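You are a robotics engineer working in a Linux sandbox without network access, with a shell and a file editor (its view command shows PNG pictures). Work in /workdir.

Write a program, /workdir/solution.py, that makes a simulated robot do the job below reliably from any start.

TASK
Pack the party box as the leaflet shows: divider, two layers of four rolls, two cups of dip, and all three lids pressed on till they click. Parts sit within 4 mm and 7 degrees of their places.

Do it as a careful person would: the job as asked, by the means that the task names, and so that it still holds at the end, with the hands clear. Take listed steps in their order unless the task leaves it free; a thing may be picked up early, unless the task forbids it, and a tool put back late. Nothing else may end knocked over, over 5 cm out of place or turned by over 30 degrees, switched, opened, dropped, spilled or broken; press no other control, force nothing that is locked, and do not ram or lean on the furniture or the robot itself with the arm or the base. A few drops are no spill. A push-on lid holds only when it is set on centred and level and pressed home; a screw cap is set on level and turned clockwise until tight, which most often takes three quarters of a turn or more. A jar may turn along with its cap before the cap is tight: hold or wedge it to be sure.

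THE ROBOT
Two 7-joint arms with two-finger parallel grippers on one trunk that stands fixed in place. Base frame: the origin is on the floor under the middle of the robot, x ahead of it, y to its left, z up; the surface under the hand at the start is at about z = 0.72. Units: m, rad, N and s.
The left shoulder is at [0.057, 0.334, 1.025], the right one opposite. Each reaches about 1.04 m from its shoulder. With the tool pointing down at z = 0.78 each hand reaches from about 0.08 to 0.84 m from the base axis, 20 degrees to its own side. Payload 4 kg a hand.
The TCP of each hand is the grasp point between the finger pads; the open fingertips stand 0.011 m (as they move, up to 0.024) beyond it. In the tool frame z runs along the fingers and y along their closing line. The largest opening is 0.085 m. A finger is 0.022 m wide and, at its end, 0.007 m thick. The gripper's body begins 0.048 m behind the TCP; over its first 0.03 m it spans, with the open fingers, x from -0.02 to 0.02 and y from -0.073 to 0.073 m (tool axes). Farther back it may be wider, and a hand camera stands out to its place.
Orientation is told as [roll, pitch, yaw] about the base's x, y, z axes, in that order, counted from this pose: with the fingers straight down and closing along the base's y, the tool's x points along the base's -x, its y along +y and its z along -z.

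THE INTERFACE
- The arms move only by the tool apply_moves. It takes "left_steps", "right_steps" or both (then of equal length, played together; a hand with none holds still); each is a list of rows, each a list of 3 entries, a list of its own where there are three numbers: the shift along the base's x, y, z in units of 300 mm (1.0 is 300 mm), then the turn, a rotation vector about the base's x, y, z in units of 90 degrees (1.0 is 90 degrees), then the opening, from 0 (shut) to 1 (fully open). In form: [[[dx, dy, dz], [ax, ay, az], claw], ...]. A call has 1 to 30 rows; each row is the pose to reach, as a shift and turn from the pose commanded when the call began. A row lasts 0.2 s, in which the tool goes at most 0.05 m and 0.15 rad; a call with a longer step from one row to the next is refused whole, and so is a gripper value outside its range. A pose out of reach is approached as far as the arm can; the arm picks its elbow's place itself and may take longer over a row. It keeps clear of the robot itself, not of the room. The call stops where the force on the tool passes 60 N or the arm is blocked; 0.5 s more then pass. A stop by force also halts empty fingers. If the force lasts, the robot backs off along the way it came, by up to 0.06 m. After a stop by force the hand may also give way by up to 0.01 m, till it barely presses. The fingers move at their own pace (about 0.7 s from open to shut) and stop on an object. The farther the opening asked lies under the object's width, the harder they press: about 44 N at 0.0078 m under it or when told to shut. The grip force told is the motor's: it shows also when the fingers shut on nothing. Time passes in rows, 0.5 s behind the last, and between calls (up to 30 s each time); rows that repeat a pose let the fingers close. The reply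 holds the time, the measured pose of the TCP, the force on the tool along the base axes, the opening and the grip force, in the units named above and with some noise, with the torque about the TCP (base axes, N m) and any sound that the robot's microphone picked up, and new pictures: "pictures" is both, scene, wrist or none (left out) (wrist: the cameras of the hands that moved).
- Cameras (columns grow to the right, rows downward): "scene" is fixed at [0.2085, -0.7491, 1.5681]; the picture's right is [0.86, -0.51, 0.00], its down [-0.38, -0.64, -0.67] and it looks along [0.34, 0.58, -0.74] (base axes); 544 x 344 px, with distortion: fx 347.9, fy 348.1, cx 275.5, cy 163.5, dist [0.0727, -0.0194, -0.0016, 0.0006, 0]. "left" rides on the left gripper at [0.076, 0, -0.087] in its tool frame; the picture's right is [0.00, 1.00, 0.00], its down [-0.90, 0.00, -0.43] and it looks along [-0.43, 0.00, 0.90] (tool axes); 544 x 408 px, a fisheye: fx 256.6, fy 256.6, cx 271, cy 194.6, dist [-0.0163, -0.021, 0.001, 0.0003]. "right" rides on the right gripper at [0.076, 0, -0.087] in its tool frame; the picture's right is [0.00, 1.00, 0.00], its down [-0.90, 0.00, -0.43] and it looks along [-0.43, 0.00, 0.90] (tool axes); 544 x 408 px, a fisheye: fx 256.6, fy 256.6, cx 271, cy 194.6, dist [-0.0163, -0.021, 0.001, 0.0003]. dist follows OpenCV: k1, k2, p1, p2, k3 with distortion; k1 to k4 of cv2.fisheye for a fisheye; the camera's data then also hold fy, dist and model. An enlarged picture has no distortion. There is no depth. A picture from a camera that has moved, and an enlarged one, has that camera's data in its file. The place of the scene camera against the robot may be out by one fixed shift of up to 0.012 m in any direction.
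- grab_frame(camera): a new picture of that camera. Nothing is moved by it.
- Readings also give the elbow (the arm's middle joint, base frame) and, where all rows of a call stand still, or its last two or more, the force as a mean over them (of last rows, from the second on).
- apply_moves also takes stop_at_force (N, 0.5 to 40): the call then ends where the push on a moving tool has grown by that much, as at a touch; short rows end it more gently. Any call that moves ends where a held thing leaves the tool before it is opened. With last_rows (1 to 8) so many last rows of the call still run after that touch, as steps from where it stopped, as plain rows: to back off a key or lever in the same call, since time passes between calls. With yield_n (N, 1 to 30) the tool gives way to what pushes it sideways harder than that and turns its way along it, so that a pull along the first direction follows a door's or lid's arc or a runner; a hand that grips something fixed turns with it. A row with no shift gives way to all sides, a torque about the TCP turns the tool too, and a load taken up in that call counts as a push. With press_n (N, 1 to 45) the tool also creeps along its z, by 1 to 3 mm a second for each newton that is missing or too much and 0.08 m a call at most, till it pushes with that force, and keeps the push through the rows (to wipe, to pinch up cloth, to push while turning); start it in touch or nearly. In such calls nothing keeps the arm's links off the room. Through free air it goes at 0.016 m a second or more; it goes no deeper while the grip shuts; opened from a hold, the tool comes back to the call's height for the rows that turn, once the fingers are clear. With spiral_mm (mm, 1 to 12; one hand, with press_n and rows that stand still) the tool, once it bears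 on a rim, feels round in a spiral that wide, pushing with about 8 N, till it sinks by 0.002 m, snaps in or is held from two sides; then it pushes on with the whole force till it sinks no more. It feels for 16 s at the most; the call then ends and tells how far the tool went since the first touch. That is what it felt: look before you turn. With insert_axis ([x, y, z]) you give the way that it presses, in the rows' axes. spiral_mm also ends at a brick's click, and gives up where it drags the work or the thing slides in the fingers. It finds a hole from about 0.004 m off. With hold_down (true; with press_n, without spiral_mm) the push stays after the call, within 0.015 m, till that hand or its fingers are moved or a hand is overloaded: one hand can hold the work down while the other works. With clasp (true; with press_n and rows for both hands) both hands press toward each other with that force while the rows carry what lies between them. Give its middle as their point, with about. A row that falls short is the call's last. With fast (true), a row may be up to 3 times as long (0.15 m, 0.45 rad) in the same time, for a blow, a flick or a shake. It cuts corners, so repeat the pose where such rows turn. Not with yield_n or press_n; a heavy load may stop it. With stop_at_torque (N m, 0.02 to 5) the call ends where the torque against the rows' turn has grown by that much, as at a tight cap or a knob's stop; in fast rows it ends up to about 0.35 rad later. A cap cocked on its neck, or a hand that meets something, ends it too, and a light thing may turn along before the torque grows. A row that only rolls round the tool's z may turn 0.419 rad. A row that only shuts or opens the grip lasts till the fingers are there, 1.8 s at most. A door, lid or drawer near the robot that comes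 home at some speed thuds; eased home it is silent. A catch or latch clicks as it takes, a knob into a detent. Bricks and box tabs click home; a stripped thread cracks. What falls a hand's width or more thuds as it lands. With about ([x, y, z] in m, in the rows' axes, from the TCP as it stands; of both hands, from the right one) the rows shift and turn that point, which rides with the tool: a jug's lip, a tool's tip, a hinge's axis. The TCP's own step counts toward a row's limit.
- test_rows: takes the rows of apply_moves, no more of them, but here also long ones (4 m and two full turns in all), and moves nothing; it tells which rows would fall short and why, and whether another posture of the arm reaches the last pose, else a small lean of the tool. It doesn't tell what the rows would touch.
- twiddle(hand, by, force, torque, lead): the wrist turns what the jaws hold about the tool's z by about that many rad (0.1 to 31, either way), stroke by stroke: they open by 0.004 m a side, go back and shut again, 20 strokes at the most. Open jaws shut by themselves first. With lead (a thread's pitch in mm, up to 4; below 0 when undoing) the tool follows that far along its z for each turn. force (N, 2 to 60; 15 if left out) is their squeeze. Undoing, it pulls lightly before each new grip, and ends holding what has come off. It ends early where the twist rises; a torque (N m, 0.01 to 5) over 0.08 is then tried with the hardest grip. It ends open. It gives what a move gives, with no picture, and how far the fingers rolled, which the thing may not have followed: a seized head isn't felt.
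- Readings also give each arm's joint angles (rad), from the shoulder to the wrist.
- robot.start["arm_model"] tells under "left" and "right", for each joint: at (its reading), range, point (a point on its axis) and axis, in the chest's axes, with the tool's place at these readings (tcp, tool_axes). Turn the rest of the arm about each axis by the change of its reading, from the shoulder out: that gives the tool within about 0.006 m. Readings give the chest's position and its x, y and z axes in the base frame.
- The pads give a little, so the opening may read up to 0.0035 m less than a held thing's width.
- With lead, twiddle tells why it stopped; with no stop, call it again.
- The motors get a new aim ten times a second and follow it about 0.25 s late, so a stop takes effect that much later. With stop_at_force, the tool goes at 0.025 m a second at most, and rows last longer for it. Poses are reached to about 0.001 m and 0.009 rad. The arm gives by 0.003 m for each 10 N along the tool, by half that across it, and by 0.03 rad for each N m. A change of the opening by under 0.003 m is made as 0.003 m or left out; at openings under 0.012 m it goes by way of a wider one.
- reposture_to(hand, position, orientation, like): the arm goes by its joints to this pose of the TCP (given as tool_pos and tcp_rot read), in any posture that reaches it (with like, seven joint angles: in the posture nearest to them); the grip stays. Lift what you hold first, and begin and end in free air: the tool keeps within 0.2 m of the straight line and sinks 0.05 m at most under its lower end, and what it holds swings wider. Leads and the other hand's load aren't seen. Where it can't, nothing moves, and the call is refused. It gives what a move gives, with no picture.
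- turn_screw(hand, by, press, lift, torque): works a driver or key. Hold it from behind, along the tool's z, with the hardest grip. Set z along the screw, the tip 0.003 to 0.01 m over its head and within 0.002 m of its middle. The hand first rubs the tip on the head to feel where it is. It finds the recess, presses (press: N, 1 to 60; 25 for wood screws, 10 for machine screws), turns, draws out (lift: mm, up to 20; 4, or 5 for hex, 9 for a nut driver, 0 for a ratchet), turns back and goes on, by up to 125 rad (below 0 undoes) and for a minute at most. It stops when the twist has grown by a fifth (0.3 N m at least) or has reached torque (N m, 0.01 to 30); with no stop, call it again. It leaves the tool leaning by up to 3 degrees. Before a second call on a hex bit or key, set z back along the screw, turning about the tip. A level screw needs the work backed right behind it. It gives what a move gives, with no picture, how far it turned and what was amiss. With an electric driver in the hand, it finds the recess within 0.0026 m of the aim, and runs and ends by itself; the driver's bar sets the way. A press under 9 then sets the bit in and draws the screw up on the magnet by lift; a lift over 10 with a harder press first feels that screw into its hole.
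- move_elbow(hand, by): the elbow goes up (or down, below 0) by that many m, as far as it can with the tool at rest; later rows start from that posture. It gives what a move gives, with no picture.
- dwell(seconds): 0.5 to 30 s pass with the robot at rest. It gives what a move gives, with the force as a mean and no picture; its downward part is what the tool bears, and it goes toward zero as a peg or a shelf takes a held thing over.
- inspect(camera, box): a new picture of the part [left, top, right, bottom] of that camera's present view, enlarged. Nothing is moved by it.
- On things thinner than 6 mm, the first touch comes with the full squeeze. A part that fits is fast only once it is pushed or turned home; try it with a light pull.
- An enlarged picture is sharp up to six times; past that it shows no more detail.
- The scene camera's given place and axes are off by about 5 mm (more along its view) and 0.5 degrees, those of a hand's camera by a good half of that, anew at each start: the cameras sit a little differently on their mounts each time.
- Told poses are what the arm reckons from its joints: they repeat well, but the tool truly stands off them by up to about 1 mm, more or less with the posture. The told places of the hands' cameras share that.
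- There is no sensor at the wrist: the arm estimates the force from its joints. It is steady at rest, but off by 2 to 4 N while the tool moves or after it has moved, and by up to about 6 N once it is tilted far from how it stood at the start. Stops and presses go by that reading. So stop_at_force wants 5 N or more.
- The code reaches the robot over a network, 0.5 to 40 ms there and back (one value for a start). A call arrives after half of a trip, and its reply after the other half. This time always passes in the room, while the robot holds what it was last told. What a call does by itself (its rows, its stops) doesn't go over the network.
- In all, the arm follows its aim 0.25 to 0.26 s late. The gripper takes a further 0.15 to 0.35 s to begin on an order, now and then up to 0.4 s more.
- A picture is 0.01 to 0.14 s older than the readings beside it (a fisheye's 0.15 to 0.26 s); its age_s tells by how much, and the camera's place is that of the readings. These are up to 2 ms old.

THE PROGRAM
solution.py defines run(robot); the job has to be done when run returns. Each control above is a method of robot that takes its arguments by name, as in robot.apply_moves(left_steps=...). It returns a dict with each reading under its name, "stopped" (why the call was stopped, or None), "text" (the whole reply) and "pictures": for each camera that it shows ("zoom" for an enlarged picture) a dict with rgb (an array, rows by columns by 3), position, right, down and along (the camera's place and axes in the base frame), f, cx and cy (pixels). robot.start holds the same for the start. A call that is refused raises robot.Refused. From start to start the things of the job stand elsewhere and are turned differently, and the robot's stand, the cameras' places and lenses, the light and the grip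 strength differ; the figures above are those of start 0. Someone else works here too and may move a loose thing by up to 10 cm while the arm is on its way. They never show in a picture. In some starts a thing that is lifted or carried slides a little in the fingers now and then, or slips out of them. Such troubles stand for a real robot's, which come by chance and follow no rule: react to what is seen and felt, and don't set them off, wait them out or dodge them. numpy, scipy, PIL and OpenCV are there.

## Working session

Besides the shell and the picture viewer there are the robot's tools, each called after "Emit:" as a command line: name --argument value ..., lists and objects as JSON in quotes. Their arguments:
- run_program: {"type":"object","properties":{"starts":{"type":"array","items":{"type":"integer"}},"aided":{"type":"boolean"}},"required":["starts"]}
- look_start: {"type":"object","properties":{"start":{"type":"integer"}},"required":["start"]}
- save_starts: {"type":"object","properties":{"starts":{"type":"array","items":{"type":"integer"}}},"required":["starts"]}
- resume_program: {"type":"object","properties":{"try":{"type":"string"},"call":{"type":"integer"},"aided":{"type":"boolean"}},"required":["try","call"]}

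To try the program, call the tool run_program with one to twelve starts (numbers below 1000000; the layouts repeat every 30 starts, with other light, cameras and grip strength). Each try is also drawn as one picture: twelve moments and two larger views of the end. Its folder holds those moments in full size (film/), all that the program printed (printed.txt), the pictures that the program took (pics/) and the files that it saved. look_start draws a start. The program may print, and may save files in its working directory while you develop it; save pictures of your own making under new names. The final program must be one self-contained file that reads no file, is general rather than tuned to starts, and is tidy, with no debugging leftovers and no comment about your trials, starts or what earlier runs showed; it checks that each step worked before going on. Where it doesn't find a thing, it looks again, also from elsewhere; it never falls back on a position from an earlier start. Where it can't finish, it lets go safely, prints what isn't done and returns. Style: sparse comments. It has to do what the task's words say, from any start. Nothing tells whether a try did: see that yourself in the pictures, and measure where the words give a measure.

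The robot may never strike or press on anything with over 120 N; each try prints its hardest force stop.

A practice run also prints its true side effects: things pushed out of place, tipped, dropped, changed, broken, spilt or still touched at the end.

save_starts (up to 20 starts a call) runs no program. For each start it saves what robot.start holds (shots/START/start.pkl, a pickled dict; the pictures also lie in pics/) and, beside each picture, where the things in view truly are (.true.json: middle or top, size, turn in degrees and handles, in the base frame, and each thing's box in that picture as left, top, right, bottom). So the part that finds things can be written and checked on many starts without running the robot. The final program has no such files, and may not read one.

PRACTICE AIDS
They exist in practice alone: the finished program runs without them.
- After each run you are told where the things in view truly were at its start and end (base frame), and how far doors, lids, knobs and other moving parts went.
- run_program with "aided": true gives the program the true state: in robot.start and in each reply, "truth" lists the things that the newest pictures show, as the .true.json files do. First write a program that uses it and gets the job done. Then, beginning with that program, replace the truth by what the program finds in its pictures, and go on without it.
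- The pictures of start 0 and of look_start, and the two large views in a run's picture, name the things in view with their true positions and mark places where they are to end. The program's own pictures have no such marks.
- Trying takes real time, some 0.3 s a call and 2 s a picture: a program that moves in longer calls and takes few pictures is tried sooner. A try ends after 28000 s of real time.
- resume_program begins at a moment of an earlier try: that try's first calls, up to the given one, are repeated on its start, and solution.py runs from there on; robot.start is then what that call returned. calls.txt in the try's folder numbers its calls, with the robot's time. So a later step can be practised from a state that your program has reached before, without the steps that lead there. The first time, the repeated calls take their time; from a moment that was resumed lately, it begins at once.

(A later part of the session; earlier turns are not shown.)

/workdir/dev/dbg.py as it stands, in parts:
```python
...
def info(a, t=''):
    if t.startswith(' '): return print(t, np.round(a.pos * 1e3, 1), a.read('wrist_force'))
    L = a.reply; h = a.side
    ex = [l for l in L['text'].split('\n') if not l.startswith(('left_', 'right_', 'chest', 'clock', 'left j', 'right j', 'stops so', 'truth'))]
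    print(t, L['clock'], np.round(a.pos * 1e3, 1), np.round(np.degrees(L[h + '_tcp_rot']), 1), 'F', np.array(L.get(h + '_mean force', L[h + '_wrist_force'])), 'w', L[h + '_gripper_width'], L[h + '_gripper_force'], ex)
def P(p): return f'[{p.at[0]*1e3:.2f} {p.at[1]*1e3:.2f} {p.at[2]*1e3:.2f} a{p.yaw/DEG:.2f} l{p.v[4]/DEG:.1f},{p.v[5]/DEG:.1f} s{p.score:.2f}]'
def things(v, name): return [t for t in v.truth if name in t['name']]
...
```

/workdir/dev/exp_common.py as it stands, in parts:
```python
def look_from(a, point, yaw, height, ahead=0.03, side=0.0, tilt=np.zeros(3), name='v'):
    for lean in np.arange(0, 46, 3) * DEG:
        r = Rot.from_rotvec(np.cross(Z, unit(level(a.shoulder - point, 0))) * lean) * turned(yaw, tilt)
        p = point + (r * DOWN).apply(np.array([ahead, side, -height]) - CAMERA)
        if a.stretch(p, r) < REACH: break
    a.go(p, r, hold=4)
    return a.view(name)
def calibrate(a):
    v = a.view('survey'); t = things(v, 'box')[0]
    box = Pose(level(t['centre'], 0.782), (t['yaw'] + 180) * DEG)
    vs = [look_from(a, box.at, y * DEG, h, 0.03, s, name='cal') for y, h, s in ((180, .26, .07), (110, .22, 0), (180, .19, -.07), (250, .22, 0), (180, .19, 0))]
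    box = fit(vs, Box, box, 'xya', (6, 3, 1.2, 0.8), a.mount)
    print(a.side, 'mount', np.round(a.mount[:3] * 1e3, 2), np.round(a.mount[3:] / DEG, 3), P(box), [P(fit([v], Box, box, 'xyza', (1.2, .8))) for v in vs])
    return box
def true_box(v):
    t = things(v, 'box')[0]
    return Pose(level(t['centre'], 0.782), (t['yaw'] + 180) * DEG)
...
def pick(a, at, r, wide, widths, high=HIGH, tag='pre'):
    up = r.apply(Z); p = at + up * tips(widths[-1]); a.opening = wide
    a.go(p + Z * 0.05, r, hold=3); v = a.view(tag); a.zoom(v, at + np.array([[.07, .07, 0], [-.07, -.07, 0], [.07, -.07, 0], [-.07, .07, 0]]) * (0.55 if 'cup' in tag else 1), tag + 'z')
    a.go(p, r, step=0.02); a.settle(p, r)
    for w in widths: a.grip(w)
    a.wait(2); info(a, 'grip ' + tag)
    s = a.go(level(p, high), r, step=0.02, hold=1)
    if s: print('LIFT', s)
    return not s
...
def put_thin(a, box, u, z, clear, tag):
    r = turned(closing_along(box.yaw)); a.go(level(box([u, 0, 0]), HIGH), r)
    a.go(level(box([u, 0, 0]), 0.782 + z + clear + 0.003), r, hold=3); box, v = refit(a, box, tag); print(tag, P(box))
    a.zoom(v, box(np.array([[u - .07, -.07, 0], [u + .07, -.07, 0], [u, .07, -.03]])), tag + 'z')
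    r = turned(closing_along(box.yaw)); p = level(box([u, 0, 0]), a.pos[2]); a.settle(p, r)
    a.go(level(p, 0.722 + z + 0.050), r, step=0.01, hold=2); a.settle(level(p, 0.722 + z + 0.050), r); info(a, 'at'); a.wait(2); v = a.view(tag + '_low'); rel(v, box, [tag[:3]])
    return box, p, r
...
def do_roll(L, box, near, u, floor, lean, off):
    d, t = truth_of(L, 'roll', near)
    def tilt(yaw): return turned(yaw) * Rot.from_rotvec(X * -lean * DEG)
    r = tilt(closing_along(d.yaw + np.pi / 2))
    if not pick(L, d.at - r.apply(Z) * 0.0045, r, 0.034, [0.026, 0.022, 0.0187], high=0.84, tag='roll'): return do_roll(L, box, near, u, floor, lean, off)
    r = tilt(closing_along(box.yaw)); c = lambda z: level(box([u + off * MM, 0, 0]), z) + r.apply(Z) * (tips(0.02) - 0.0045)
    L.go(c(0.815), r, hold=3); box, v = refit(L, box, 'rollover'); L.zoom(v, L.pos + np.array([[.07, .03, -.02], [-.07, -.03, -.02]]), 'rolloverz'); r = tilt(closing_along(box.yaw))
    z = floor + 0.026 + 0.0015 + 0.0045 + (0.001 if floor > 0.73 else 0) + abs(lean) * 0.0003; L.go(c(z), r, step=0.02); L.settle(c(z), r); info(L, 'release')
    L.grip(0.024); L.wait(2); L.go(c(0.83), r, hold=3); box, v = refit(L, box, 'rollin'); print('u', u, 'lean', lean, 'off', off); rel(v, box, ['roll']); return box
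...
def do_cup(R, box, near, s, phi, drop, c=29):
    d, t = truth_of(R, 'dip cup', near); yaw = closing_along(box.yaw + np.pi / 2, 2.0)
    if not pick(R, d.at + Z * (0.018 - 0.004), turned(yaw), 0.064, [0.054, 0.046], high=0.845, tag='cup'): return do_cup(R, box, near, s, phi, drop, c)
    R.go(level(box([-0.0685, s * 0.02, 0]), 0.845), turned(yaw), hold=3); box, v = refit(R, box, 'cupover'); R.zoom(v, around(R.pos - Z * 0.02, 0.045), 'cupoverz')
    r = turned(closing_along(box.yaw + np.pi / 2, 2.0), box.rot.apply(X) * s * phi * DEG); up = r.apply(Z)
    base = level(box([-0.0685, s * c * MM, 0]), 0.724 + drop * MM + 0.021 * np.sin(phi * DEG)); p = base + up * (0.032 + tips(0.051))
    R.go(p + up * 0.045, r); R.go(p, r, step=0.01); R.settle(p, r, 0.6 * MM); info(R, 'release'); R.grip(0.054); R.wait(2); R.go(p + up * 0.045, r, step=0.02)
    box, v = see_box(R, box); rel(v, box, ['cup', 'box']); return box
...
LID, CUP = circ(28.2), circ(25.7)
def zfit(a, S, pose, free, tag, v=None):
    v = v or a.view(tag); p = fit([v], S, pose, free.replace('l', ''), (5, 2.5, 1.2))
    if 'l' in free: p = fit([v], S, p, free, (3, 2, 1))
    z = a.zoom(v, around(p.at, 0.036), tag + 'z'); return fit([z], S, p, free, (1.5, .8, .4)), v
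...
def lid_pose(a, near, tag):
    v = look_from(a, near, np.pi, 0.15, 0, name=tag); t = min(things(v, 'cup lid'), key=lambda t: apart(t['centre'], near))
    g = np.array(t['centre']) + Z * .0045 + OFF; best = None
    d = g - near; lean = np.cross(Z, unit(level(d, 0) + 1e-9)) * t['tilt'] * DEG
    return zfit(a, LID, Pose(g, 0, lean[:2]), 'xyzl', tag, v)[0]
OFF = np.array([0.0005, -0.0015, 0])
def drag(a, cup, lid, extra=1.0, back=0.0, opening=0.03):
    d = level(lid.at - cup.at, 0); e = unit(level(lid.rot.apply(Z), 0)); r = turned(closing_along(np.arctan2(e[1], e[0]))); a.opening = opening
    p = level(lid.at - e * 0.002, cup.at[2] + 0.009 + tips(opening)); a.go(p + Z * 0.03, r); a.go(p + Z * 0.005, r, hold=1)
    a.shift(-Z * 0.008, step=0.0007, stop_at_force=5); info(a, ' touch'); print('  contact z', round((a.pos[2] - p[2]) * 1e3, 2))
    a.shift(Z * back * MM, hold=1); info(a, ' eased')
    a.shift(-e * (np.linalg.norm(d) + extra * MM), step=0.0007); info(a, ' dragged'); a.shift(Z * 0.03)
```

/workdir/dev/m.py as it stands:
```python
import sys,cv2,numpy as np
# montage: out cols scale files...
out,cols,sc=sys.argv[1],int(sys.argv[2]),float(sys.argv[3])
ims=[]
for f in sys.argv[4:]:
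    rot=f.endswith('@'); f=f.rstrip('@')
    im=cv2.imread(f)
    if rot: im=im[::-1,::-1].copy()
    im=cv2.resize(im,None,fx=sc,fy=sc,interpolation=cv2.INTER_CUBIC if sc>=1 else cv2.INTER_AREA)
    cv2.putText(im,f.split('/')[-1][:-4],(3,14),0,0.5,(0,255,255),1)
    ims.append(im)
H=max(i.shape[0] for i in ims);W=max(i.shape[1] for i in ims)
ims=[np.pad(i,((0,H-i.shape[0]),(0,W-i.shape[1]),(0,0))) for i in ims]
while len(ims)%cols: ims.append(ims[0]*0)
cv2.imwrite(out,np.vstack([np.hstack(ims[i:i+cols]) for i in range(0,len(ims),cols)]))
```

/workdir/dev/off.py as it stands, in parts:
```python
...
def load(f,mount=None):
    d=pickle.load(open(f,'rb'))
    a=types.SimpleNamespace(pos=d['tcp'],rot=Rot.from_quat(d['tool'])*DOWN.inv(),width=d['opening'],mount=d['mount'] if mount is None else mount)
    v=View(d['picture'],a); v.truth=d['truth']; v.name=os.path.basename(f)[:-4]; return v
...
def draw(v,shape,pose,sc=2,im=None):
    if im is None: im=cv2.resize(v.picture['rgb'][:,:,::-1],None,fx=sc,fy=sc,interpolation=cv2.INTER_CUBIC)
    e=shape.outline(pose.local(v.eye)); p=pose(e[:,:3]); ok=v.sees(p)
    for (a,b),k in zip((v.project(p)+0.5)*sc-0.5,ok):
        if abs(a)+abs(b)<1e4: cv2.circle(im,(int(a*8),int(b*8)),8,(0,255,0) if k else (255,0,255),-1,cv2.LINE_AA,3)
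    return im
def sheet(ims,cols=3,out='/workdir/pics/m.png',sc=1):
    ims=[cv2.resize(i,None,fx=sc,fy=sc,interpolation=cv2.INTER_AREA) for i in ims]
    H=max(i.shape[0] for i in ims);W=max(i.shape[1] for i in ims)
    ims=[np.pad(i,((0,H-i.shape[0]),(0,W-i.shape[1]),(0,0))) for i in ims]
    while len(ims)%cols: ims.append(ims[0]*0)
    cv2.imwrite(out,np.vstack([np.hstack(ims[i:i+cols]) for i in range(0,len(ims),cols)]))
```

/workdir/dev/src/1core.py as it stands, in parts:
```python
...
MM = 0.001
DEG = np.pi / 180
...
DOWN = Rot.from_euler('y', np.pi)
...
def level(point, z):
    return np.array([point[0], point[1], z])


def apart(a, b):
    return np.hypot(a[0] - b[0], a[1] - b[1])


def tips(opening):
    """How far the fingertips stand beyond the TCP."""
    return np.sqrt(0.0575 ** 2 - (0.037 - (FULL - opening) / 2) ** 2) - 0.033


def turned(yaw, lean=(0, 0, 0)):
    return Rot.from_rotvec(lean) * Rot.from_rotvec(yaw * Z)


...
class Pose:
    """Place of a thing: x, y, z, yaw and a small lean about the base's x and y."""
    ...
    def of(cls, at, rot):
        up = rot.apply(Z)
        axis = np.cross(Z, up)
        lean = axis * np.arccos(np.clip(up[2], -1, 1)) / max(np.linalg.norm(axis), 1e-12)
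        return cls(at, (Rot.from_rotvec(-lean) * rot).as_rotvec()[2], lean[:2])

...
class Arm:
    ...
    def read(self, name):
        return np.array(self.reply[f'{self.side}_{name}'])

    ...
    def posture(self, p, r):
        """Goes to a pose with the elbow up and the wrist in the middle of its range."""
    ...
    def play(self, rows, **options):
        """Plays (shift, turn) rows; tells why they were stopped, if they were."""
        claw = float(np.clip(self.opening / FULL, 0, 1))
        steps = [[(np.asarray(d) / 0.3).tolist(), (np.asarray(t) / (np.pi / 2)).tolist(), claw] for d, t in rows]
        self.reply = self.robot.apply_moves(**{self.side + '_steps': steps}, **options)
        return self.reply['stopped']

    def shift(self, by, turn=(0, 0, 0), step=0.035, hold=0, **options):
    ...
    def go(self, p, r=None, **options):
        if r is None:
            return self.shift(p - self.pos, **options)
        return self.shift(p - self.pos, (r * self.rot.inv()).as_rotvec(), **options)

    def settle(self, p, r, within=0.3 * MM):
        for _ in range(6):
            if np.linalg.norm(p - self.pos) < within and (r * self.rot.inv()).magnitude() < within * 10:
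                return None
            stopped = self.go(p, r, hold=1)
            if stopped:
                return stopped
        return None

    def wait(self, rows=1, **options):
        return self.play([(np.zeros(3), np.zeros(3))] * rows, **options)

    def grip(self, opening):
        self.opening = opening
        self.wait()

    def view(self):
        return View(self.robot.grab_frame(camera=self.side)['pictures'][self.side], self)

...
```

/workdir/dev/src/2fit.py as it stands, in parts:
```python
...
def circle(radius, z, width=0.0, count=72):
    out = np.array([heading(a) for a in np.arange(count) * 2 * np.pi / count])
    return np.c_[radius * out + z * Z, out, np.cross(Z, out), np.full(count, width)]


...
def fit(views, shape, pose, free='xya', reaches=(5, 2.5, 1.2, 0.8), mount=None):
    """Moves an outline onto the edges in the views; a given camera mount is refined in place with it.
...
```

View /workdir/pics/m.png

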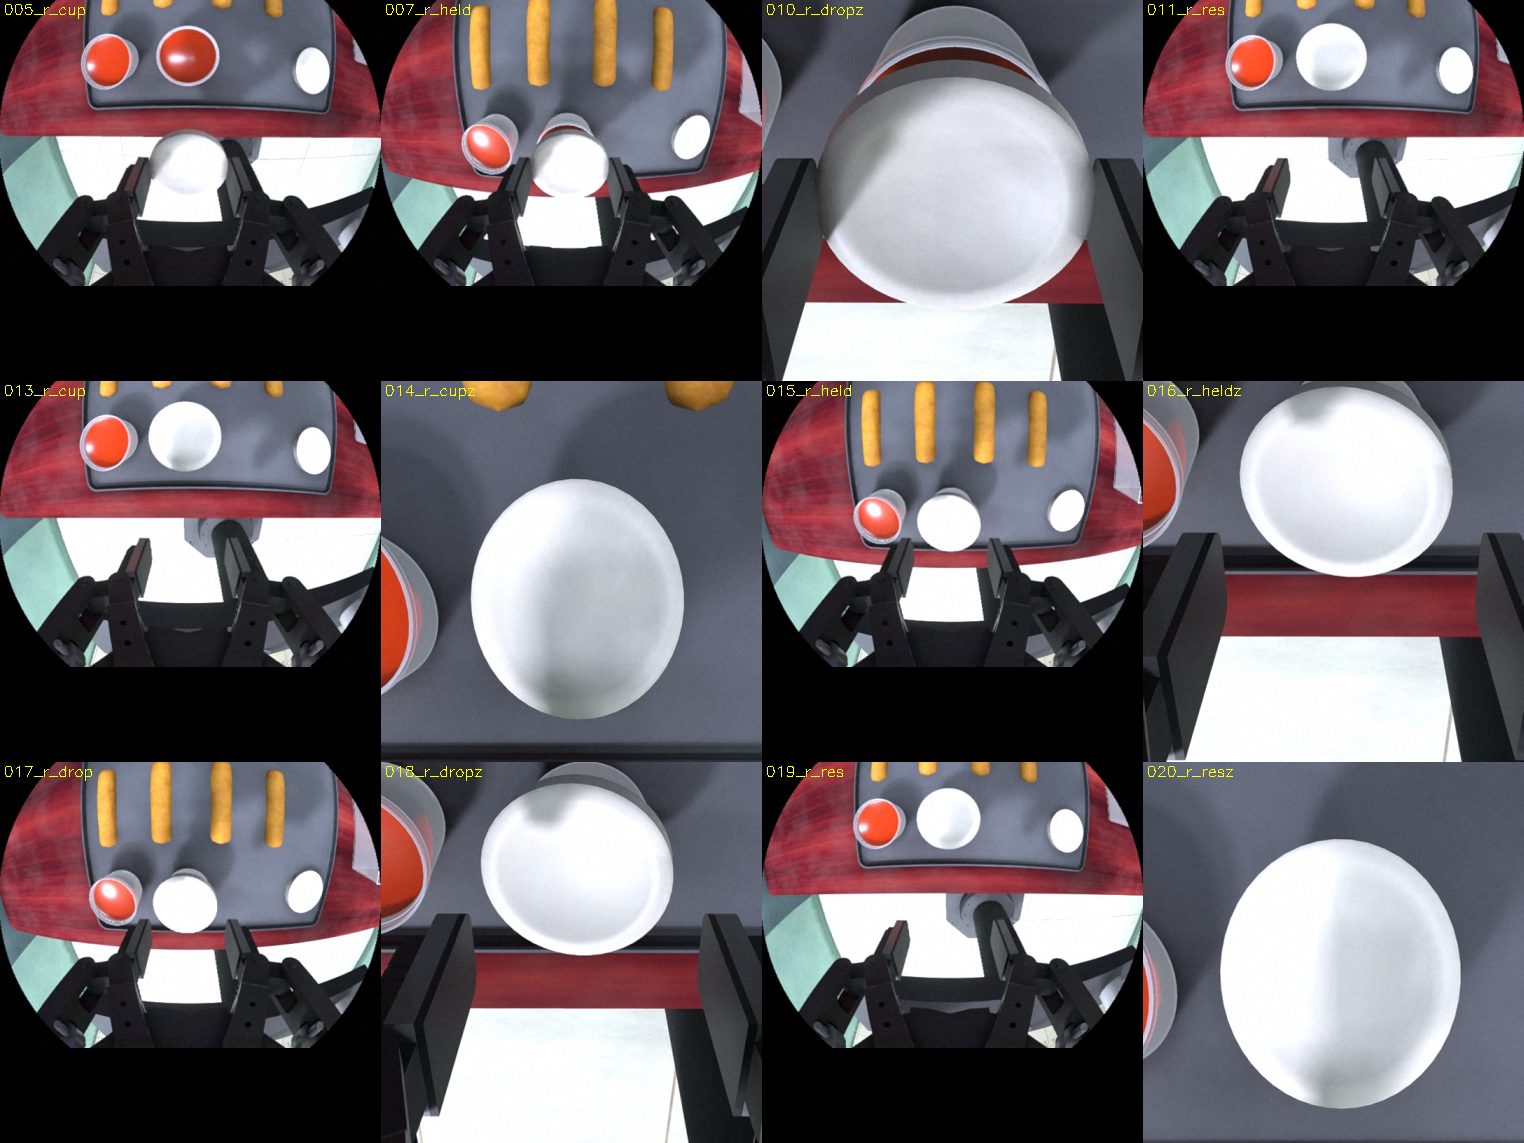

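```bash
cd /workdir; sed -n 1,70p runs/017_start0/calls.txt | cut -c1-220
```

```text
1 6.2 s reposture_to
2 14.6 s reposture_to
3 15.7 s apply_moves
4 19.2 s apply_moves
5 22.1 s apply_moves
6 22.1 s grab_frame
7 22.2 s inspect
8 24.1 s apply_moves
9 24.2 s grab_frame
10 24.2 s inspect
11 26.3 s apply_moves
12 28.0 s apply_moves
13 28.9 s apply_moves
14 30.2 s apply_moves
15 32.3 s apply_moves
16 34.4 s apply_moves
17 34.4 s grab_frame
18 34.5 s inspect
19 36.2 s apply_moves
20 36.3 s grab_frame
21 36.3 s inspect
22 37.1 s apply_moves
23 37.8 s apply_moves
24 38.5 s apply_moves
25 39.3 s apply_moves
26 40.0 s apply_moves
27 40.7 s apply_moves
28 41.4 s apply_moves
29 42.2 s apply_moves
30 42.9 s apply_moves
31 43.6 s apply_moves
32 44.5 s apply_moves
33 44.6 s grab_frame
34 44.6 s inspect
35 45.8 s apply_moves
36 46.5 s apply_moves
37 48.4 s apply_moves
38 48.5 s grab_frame
39 48.5 s inspect
40 49.7 s apply_moves
41 50.6 s apply_moves
42 51.5 s apply_moves
43 53.1 s apply_moves
44 54.4 s apply_moves
45 56.4 s apply_moves
46 56.4 s grab_frame
47 56.4 s inspect
48 58.2 s apply_moves
49 58.2 s grab_frame
50 58.3 s inspect
51 59.0 s apply_moves
52 59.8 s apply_moves
53 60.5 s apply_moves
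54 61.2 s apply_moves
55 61.9 s apply_moves
56 62.7 s apply_moves
57 63.4 s apply_moves
58 64.1 s apply_moves
59 64.8 s apply_moves
60 65.5 s apply_moves
61 66.5 s apply_moves
62 66.5 s grab_frame
63 66.6 s inspect
64 67.7 s apply_moves
65 68.4 s apply_moves
66 70.4 s apply_moves
67 70.4 s grab_frame
68 70.5 s inspect
69 71.6 s apply_moves
70 72.5 s apply_moves
```

```bash
cd /workdir; cat dev/src/1core.py dev/src/2fit.py dev/dbg.py dev/exp_common.py > solution.py; cat >> solution.py <<'E'

def run(robot):
    L,R=Arm(robot,'left'),Arm(robot,'right')
    R.posture(np.array([0.55,-0.2,0.9]),turned(np.pi)); R.wait(3); a=R
    r=turned(np.pi); p0=np.array([0.56,-0.21,0.83]); a.go(p0,r,hold=2)
    def st(): 
        q=Pose.of(a.pos,a.rot); return '(%.2f %.2f %.2f|%.2f %.2f)'%(*((a.pos-p0)*1e3),*(q.v[4:]/DEG))
    out=[st()]
    for i in range(5): a.wait(1); out.append(st())
    print('hold',*out)
    for ax,n in ((X,'x'),(Y,'y')):
        for s in (1,-1):
            out=[]
            for i in range(6): a.shift(ax*s*0.25*MM); out.append(st())
            print(n,s,*out)
    out=[]
    for i in range(6): a.shift(Z*6*MM); a.shift(-Z*6*MM); out.append(st())
    print('updown',*out)
    out=[]
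    for i in range(6):
        c=level(p0-a.pos,0); a.play([(c+Z*6*MM,np.zeros(3)),(c+Z*3*MM,np.zeros(3)),(c,np.zeros(3))]); out.append(st())
    print('updown corrected',*out)
    out=[]
    for i in range(6):
        c=level(p0-a.pos,0)+(i%2)*X*0.5*MM; a.play([(c+Z*2*MM,np.zeros(3)),(c,np.zeros(3))]); out.append(st())
    print('2mm hop',*out)
    for o in (0.06,0.05,0.06): a.grip(o); print('grip',st())
    a.reply=robot.dwell(seconds=3); print('dwell',st())
E
```

```text
(no output)
```

Emit:
run_program --starts '[0]' --aided true

```text
start 0: the program ran to its end; ended at 60 s after 60 calls; force stops 0; side effects: none; picture: runs/018_start0/film.png
truly, at the start (base frame, m): party box middle [0.577, -0.145, 0.751], turned -84.0 degrees; divider middle [0.505, -0.537, 0.751], turned -90.0 degrees; fluted liner middle [0.668, -0.345, 0.737], turned -90.0 degrees; fried party roll middle [0.667, 0.275, 0.734], turned 0.0 degrees; fried party roll middle [0.667, 0.22, 0.734], turned 0.0 degrees; fried party roll middle [0.667, 0.165, 0.734], turned 0.0 degrees; fried party roll middle [0.667, 0.11, 0.734], turned 0.0 degrees; fluted liner middle [0.668, -0.495, 0.737], turned -90.0 degrees; fried party roll middle [0.56, 0.275, 0.734], turned 0.0 degrees; fried party roll middle [0.56, 0.22, 0.734], turned 0.0 degrees; fried party roll middle [0.56, 0.165, 0.734], turned 0.0 degrees; fried party roll middle [0.56, 0.11, 0.734], turned 0.0 degrees; dip cup middle [0.468, 0.269, 0.742], turned -90.0 degrees; dip cup middle [0.468, 0.196, 0.742], turned -90.0 degrees; cup lid middle [0.468, 0.123, 0.728], turned -90.0 degrees; cup lid middle [0.468, 0.05, 0.728], turned -90.0 degrees
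truly, at the end (base frame, m): party box middle [0.577, -0.145, 0.751], turned -84.0 degrees; divider middle [0.505, -0.537, 0.751], turned -90.0 degrees; fluted liner middle [0.668, -0.345, 0.737], turned -90.0 degrees; fried party roll middle [0.667, 0.275, 0.734], turned 0.0 degrees; fried party roll middle [0.667, 0.22, 0.734], turned 0.0 degrees; fried party roll middle [0.667, 0.165, 0.734], turned 0.0 degrees; fried party roll middle [0.667, 0.11, 0.734], turned 0.0 degrees; fluted liner middle [0.668, -0.495, 0.737], turned -90.0 degrees; fried party roll middle [0.56, 0.275, 0.734], turned 0.0 degrees; fried party roll middle [0.56, 0.22, 0.734], turned 0.0 degrees; fried party roll middle [0.56, 0.165, 0.734], turned 0.0 degrees; fried party roll middle [0.56, 0.11, 0.734], turned 0.0 degrees; dip cup middle [0.468, 0.269, 0.742], turned -90.0 degrees; dip cup middle [0.468, 0.196, 0.742], turned -90.0 degrees; cup lid middle [0.468, 0.123, 0.728], turned -90.0 degrees; cup lid middle [0.468, 0.05, 0.728], turned -90.0 degrees
hold (-0.20 -0.10 -0.40|-0.23 -0.23) (-0.10 0.00 -0.20|-0.23 -0.23) (-0.10 0.00 -0.30|-0.23 -0.23) (-0.10 0.00 -0.30|-0.23 -0.23) (-0.10 0.00 -0.30|-0.23 -0.23) (-0.10 0.00 -0.30|-0.23 -0.23)
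x 1 (-0.10 0.00 -0.30|-0.23 -0.23) (-0.10 0.00 -0.30|-0.23 -0.23) (-0.10 0.00 -0.30|-0.23 -0.23) (0.70 0.20 -0.70|-0.23 -0.23) (0.60 0.20 -0.10|-0.23 -0.23) (0.60 0.20 -0.20|-0.23 -0.23)
x -1 (0.60 0.20 -0.20|-0.23 -0.23) (0.60 0.20 -0.20|-0.23 -0.23) (0.60 0.20 -0.20|-0.23 -0.23) (0.60 0.20 -0.20|-0.23 -0.23) (0.60 0.20 -0.20|-0.23 -0.23) (0.60 0.20 -0.20|-0.23 -0.23)
y 1 (-0.10 1.00 0.00|-0.23 -0.23) (-0.10 0.90 -0.10|-0.23 -0.23) (-0.20 0.90 -0.10|-0.23 -0.23) (-0.10 0.90 -0.10|-0.23 -0.23) (-0.10 0.90 -0.10|-0.23 -0.23) (-0.10 0.90 -0.10|-0.23 -0.23)
y -1 (-0.10 0.90 -0.10|-0.23 -0.23) (-0.10 0.90 -0.10|-0.23 -0.23) (-0.10 0.90 -0.10|-0.23 -0.23) (-0.10 0.90 -0.10|-0.23 -0.23) (-0.10 0.90 -0.10|-0.23 -0.23) (-0.10 0.90 -0.10|-0.23 -0.23)
updown (0.20 0.30 -0.10|-0.23 -0.23) (0.10 0.00 -0.30|-0.23 -0.23) (-0.10 0.20 0.30|-0.23 -0.23) (-0.40 0.90 -0.20|-0.23 -0.23) (0.10 0.40 -0.60|-0.23 -0.23) (-0.20 0.20 -0.40|-0.23 -0.23)
updown corrected (0.10 0.30 -0.50|-0.23 -0.23) (0.60 -0.30 0.00|-0.23 -0.23) (-0.10 0.00 -0.40|-0.23 -0.23) (0.10 0.10 0.00|-0.23 -0.23) (-0.20 -0.30 0.00|-0.23 -0.23) (-0.10 0.20 -0.40|-0.23 -0.23)
2mm hop (-0.30 0.40 0.20|-0.23 -0.23) (0.50 -0.30 0.20|-0.23 -0.23) (0.10 -0.30 0.50|-0.23 -0.23) (0.40 0.20 0.30|-0.23 -0.23) (0.10 -0.10 0.00|-0.23 -0.23) (0.40 0.20 0.00|-0.23 -0.23)
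grip (0.40 0.20 0.00|-0.23 -0.23)
grip (0.40 0.20 0.00|-0.23 -0.23)
grip (0.40 0.20 0.00|-0.23 -0.23)
dwell (0.40 0.20 0.00|-0.23 -0.23)
```

```bash
cd /workdir; python - <<'E'
s=open('dev/src/1core.py').read()
old=s[s.index("    def settle(self"):s.index("    def wait(self")]
new='''    def settle(self, p, within=0.5 * MM):
        """Homes in on a point. The arm ignores tiny steps, so each one is made with a hop."""
        for _ in range(16):
            miss = p - self.pos
            if np.hypot(*miss[:2]) < within and abs(miss[2]) < 0.7 * MM:
                return True
            step = miss * (1.0 if np.linalg.norm(miss) > MM else 0.4)
            self.play([(step + 2 * MM * Z, np.zeros(3)), (step, np.zeros(3))])
        return False

'''
open('dev/src/1core.py','w').write(s.replace(old,new))
s=open('dev/exp_common.py').read()
import re
s=s.replace("a.settle(p, r)","a.go(p, r); a.settle(p)").replace("a.settle(level(p, 0.722 + z + 0.050), r)","a.settle(level(p, 0.722 + z + 0.050))").replace("L.settle(c(z), r)","L.settle(c(z))").replace("R.settle(p, r, 0.6 * MM)","R.settle(p, 0.6 * MM)")
open('dev/exp_common.py','w').write(s)
E
cat dev/src/1core.py dev/src/2fit.py dev/dbg.py dev/exp_common.py > solution.py; cat >> solution.py <<'E'

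def run(robot):
    global OFF
    L,R=Arm(robot,'left'),Arm(robot,'right')
    R.posture(np.array([0.35,-0.5,1.05]),turned(np.pi)); L.posture(np.array([0.35,0.05,1.05]),turned(np.pi)); L.wait(3); a=L; r=turned(np.pi)
    T=lambda n:[np.array(t['centre']) for t in robot.start['truth'] if n in t['name']]
    box=calibrate(a); OFF=level(box.at-true_box(a.view()).at,0); print(OFF)
    c0=min(T('dip cup'),key=lambda c:c[1]); l0=max(T('cup lid'),key=lambda c:c[1])
    a.go(level(l0,.9),r); lid=lid_pose(a,level(l0,.733),'lid')
    cup=Pose(level(c0+OFF,.76)); v=look_from(a,cup.at,np.pi,0.15,0,name='cup'); cup=zfit(a,CUP,cup,'xyz','cup',v)[0]; print('cup',P(cup),'lid',P(lid))
    backs=[0,1,0.5]*9
    def tt(): return min(things(a.view(),'cup lid'),key=lambda t:apart(t['centre'],cup.at))['tilt']
    for off in [(0,0),(0,.5),(0,-.5),(.5,0),(-.5,0),(0,.8),(0,-.8),(.8,0),(-.8,0),(0,1.1),(0,-1.1),(1.1,0),(-1.1,0),(0,1.5),(1.5,0),(2,0),(0,3),(0,0)]:
        for k in range(4):
            a.opening=0.064; p=lid.at+Z*(tips(.056)-0.0045); a.go(p+Z*.03,r); a.go(p,r); a.settle(p); a.grip(.059); a.grip(.0535); w=a.width,a.squeeze
            s=a.go(level(p,0.825),r,step=0.02,hold=1)
            if not s and a.width>0.0545: break
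            print('slipped',s,w,a.width); lid=lid_pose(a,lid.at,'lid')
        v=look_from(a,cup.at,np.pi,0.15,0,name='cup'); cup=zfit(a,CUP,cup,'xy','cup',v)[0]
        goal=cup.at+np.array([*off,26.5])*MM; a.go(goal+Z*0.016,r,hold=3)
        h,v=zfit(a,LID,Pose(a.pos-Z*0.0163),'xyz','held'); local=h.at-a.pos; t0=a.reply['clock']
        ok=a.settle(goal-local,0.2*MM); n=a.reply['clock']-t0; a.wait(2); h,v=zfit(a,LID,h,'xyz','drop')
        a.grip(0.06); a.shift(Z*0.02); lid=lid_pose(a,cup.at,'res')
        print(off,ok,round(n),w,'at',np.round((h.at-cup.at)*1e3,2),'->',np.round((lid.at-cup.at)*1e3,2),np.round(lid.v[4:]/DEG,1),round(lid.score,2))
        for k in range(4):
            if lid.lean<2.5*DEG: break
            b=backs.pop(0); drag(a,cup,lid,1.0,b); lid=lid_pose(a,cup.at,'drag'); t=min(things(a.view(),'dip cup'),key=lambda t:apart(t['centre'],cup.at))
            print('   drag back',b,'->',np.round((lid.at-cup.at)*1e3,2),np.round(lid.v[4:]/DEG,1),round(lid.score,2),t['centre'])
            if apart(np.array(t['centre'])+OFF,cup.at)>0.0012: cup=Pose(level(np.array(t['centre'])+OFF,cup.at[2]))
        if lid.lean>2.5*DEG and apart(lid.at,cup.at)>0.015: break
    a.opening=0.02; p=lid.at+Z*tips(.02); a.go(p+Z*.02,r); a.go(p+Z*.002,r,hold=1)
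    for i in range(14):
        a.shift(-Z*MM,hold=2); info(a,'press')
        if a.read('wrist_force')[2]>45 or 'click' in a.reply['text']: break
    a.shift(Z*.03); print(P(lid_pose(a,cup.at,'end')),P(cup))
E
sed -i "s/if t.startswith(' '): return print/if t.startswith(' '): return print/" dev/dbg.py
```

```text
(no output)
```

Emit:
run_program --starts '[3]' --aided true

```text
start 3: the program ran to its end; ended at 161 s after 115 calls; force stops 0; side effects: none; picture: runs/019_start3/film.png
truly, at the start (base frame, m): party box middle [0.385, -0.13, 0.751], turned -90.0 degrees; divider middle [0.307, -0.529, 0.751], turned -88.0 degrees; fluted liner middle [0.464, -0.332, 0.737], turned -88.0 degrees; fried party roll middle [0.458, 0.274, 0.734], turned 1.0 degrees; fried party roll middle [0.459, 0.219, 0.734], turned 1.0 degrees; fried party roll middle [0.46, 0.164, 0.734], turned 1.0 degrees; fried party roll middle [0.461, 0.109, 0.734], turned 1.0 degrees; fluted liner middle [0.469, -0.482, 0.737], turned -88.0 degrees; fried party roll middle [0.351, 0.273, 0.734], turned 1.0 degrees; fried party roll middle [0.352, 0.218, 0.734], turned 1.0 degrees; fried party roll middle [0.353, 0.163, 0.734], turned 1.0 degrees; fried party roll middle [0.354, 0.108, 0.734], turned 1.0 degrees; dip cup middle [0.259, 0.266, 0.742], turned -89.0 degrees; dip cup middle [0.26, 0.193, 0.742], turned -89.0 degrees; cup lid middle [0.261, 0.12, 0.728], turned -89.0 degrees; cup lid middle [0.262, 0.047, 0.728], turned -89.0 degrees
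truly, at the end (base frame, m): party box middle [0.385, -0.13, 0.751], turned -90.0 degrees; divider middle [0.307, -0.529, 0.751], turned -88.0 degrees; fluted liner middle [0.464, -0.332, 0.737], turned -88.0 degrees; fried party roll middle [0.458, 0.274, 0.734], turned 1.0 degrees; fried party roll middle [0.459, 0.219, 0.734], turned 1.0 degrees; fried party roll middle [0.46, 0.164, 0.734], turned 1.0 degrees; fried party roll middle [0.461, 0.109, 0.734], turned 1.0 degrees; fluted liner middle [0.469, -0.482, 0.737], turned -88.0 degrees; fried party roll middle [0.351, 0.273, 0.734], turned 1.0 degrees; fried party roll middle [0.352, 0.218, 0.734], turned 1.0 degrees; fried party roll middle [0.353, 0.163, 0.734], turned 1.0 degrees; fried party roll middle [0.354, 0.108, 0.734], turned 1.0 degrees; dip cup middle [0.259, 0.266, 0.742], turned -89.0 degrees; dip cup middle [0.26, 0.193, 0.742], turned -89.0 degrees; cup lid middle [0.23, 0.197, 0.75], turned -80.0 degrees; cup lid middle [0.262, 0.047, 0.728], turned -89.0 degrees
1 192.05 760.30 a0.00 l0.0,0.0 s1.00] lid [260.41 118.73 733.52 a0.00 l-0.7,-0.4 s1.00]
(0, 0) True 7 (0.0564, 17.5) at [-0.11 -0.21 26.97] -> [-10.06   1.49   7.73] [ -1.8 -11.1] 0.76
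 touch [250.9 192.8 792.7] [0.3 0.8 2. ]
  contact z -0.33
 eased [250.9 192.8 792.6] [0.3 0.6 0.3]
 dragged [262.1 191.2 793.5] [-0.7  0.6  1.9]
   drag back 0 -> [-32.5    4.59  -7.54] [-10.  -54.9] 0.85 [0.26, 0.193, 0.742]
 touch [231.6 194.7 798.9] [-0.2 -0.4 -0.2]
  contact z 5.87
 eased [231.4 194.5 799.6] [-0.1 -0.4 -0.8]
 dragged [263.8 189.2 799.2] [ 0.1  0.9 -0.7]
   drag back 1 -> [-32.86   4.96  -8.05] [ -9.8 -53.8] 0.88 [0.26, 0.193, 0.742]
 touch [231.3 194.8 799.8] [-1.   0.9  0. ]
  contact z 6.77
 eased [231.4 194.8 799.9] [-1.1  0.8  0. ]
 dragged [263.5 190.1 799.4] [-1.4  0.6 -0.4]
   drag back 0.5 -> [-32.88   4.73  -7.87] [ -9.7 -53.8] 0.86 [0.26, 0.193, 0.742]
 touch [230.8 194.4 799.9] [ 0.7  1.3 -0.4]
  contact z 6.87
 eased [230.9 194.4 799.9] [ 0.7  1.2 -0.4]
 dragged [263.3 189.5 799. ] [ 0.2  0.9 -1.2]
   drag back 0 -> [-32.9    4.84  -7.57] [ -9.6 -53.4] 0.86 [0.26, 0.193, 0.742]
press 143.3 [222.4 192.5 803.4] [  -0.6   -0.4 -171. ] F [ 0.26  0.7  -0.17] w 0.0201 0.0 []
press 144.4 [222.2 192.5 802.5] [  -0.6   -0.4 -171. ] F [ 0.27  0.77 -0.1 ] w 0.0201 0.0 []
press 145.5 [222.2 192.4 802.4] [  -0.6   -0.4 -171. ] F [ 0.16  0.73 -0.3 ] w 0.0201 0.0 []
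press 146.6 [223.4 192.  801.9] [  -0.6   -0.4 -171. ] F [ 0.02  1.   -0.16] w 0.0201 0.2 []
press 148.5 [223.3 191.9 800.4] [  -0.6   -0.4 -171. ] F [ 0.03  0.84 -0.14] w 0.0201 0.0 []
press 149.6 [223.3 192.  799.5] [  -0.9   -0.8 -171. ] F [-0.42  0.36 -0.03] w 0.0201 0.1 []
press 150.8 [223.2 192.2 798.5] [  -0.9   -0.8 -171. ] F [-0.1   0.38 -0.53] w 0.0201 0.1 []
press 152.1 [223.3 191.9 797.7] [  -0.9   -0.8 -171. ] F [ 0.17  0.17 -0.39] w 0.0201 0.1 []
press 153.4 [223.2 191.8 796.5] [  -0.9   -0.8 -171. ] F [ 0.49  0.25 -0.44] w 0.0201 0.0 []
press 154.6 [223.4 191.9 795.5] [  -0.9   -0.8 -171. ] F [ 0.53  0.52 -0.26] w 0.0201 0.1 []
press 156.5 [224.1 190.5 794.4] [  -0.9   -0.8 -171. ] F [ 0.51  0.49 -0.08] w 0.0201 0.1 []
press 157.6 [224.1 190.6 794.4] [  -0.9   -0.8 -171. ] F [ 0.64  0.55 -0.25] w 0.0201 0.0 []
press 158.7 [224.  190.6 792.8] [  -0.9   -0.8 -171. ] F [ 0.58  0.62 -0.27] w 0.0201 0.1 []
press 159.8 [224.3 190.3 792. ] [  -0.9   -0.8 -171. ] F [0.65 0.42 0.37] w 0.0201 0.2 []
[226.14 196.09 753.25 a0.00 l-1.1,-54.4 s0.82] [259.56 192.20 760.30 a0.00 l0.0,0.0 s1.00]
```

```bash
cd /workdir/runs/019_start3; ls *.png | head -30 | tr '\n' ' '; head -3 printed.txt; python ../../dev/m.py /workdir/pics/m.png 3 0.9 012_l_cupz.png 014_l_heldz.png 016_l_dropz.png 017_l_res.png 018_l_resz.png 020_l_dragz.png
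```

```text
001_l_survey.png 002_l_cal.png 003_l_cal.png 004_l_cal.png 005_l_cal.png 006_l_cal.png 007_l_v.png 008_l_lid.png 009_l_lidz.png 010_l_cup.png 011_l_cupz.png 012_l_cup.png 013_l_cupz.png 014_l_held.png 015_l_heldz.png 016_l_drop.png 017_l_dropz.png 018_l_res.png 019_l_resz.png 020_l_drag.png 021_l_dragz.png 022_l_v.png 023_l_drag.png 024_l_dragz.png 025_l_v.png 026_l_drag.png 027_l_dragz.png 028_l_v.png 029_l_drag.png 030_l_dragz.png left mount [ 1.92 -0.81  6.25] [ 0.372  0.085 -0.023] [384.01 -130.52 782.00 a90.11 l0.0,0.0 s0.98] ['[384.01 -130.39 781.79 a90.13 l0.0,0.0 s1.00]', '[383.95 -130.49 781.97 a90.09 l0.0,0.0 s1.00]', '[384.04 -130.86 782.07 a90.12 l0.0,0.0 s1.00]', '[383.98 -130.68 782.13 a90.10 l0.0,0.0 s1.00]', '[384.04 -130.29 782.09 a90.11 l0.0,0.0 s1.00]']
[-0.0009938  -0.00051821  0.        ]
cup [259.41 192.05 760.30 a0.00 l0.0,0.0 s1.00] lid [260.41 118.73 733.52 a0.00 l-0.7,-0.4 s1.00][ WARN:0@0.014] global loadsave.cpp:275 findDecoder imread_('012_l_cupz.png'): can't open/read file: check file path/integrity
Traceback (most recent call last):
  File "/workdir/runs/019_start3/../../dev/m.py", line 9, in <module>
    im=cv2.resize(im,None,fx=sc,fy=sc,interpolation=cv2.INTER_CUBIC if sc>=1 else cv2.INTER_AREA)
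cv2.error: OpenCV(4.12.0) /io/opencv/modules/imgproc/src/resize.cpp:4208: error: (-215:Assertion failed) !ssize.empty() in function 'resize'
```

View /workdir/pics/m.png

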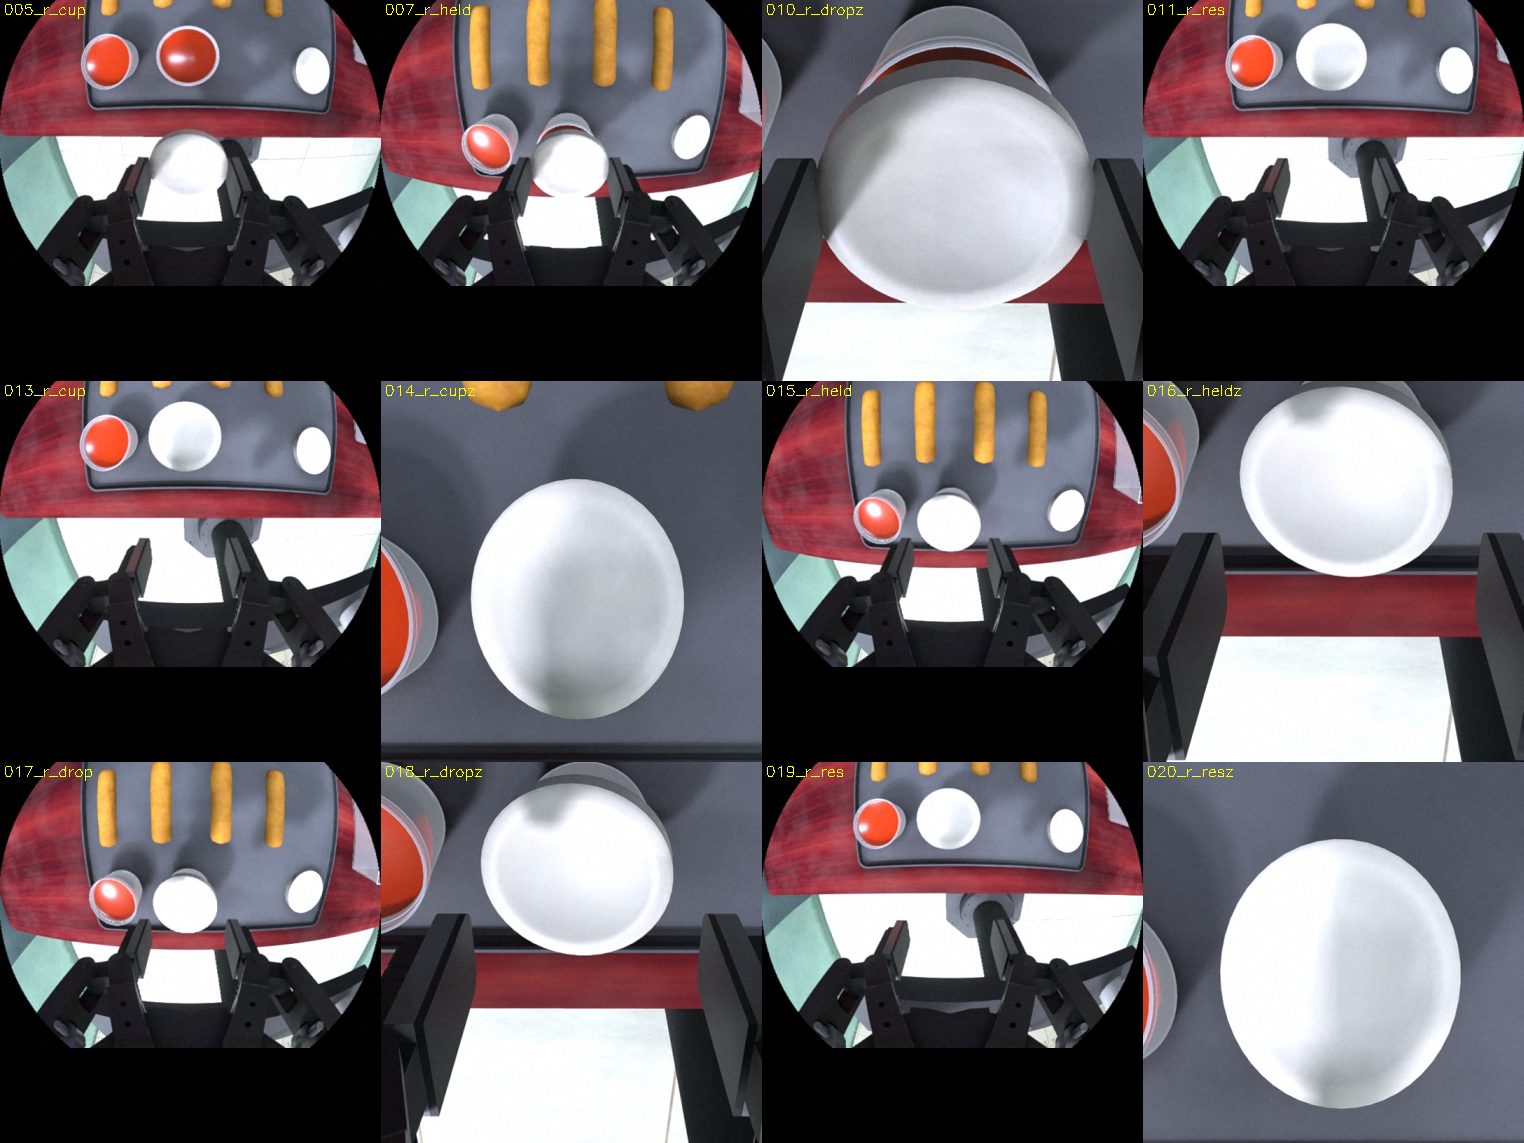

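```bash
cd /workdir; python - <<'E'
exec(open('/workdir/dev/off.py').read())
d='runs/019_start3/'
def circ(r):
    class S:
        contrast, slack, tone = 2.0, 0.25, staticmethod(paleness)
        outline = staticmethod(lambda eye: circle(r * MM, 0))
    return S
LID,CUP=circ(28.2),circ(25.7)
cup=Pose([.2594,.19205,.7603])
v=load(d+'013_l_cupz.pkl'); c=fit([v],CUP,cup,'xy',(1.5,.8,.4)); print(P(c)); ims=[draw(v,CUP,c,1)]
v=load(d+'017_l_dropz.pkl'); h=fit([v],LID,Pose(c.at+Z*.027),'xyz',(1.5,.8,.4)); print(P(h),P(fit([v],LID,h,'xyzl',(.8,.4))),v.tcp,Pose.of(v.tcp,v.tool*DOWN.inv()).v[4:]/DEG); ims+=[draw(v,CUP,c,1,draw(v,LID,h,1))]
ims+=[load(d+'019_l_resz.pkl').picture['rgb'][:,:,::-1]]
for n in ('013_l_cupz','017_l_dropz','019_l_resz'):
    print([(t['name'],t['centre'],t['tilt']) for t in load(d+n+'.pkl').truth if 'cup' in t['name']])
sheet(ims,3,sc=0.9)
E
```

```text
[259.56 192.20 760.30 a0.00 l0.00,0.00 s1.00]
[259.47 192.23 787.25 a0.00 l0.00,0.00 s0.42] [257.03 192.39 783.30 a0.00 l0.00,3.95 s0.69] [0.254  0.1933 0.7981] [0.17165102 0.40117105]
[('dip cup', [0.259, 0.266, 0.742], 0), ('dip cup', [0.26, 0.193, 0.742], 0), ('cup lid', [0.2, 0.177, 0.803], 0), ('cup lid', [0.262, 0.047, 0.728], 0)]
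[('dip cup', [0.259, 0.266, 0.742], 0), ('dip cup', [0.26, 0.193, 0.742], 0), ('cup lid', [0.255, 0.193, 0.777], 1), ('cup lid', [0.262, 0.047, 0.728], 0)]
[('dip cup', [0.259, 0.266, 0.742], 0), ('dip cup', [0.26, 0.193, 0.742], 0), ('cup lid', [0.249, 0.195, 0.762], 16), ('cup lid', [0.262, 0.047, 0.728], 0)]
```

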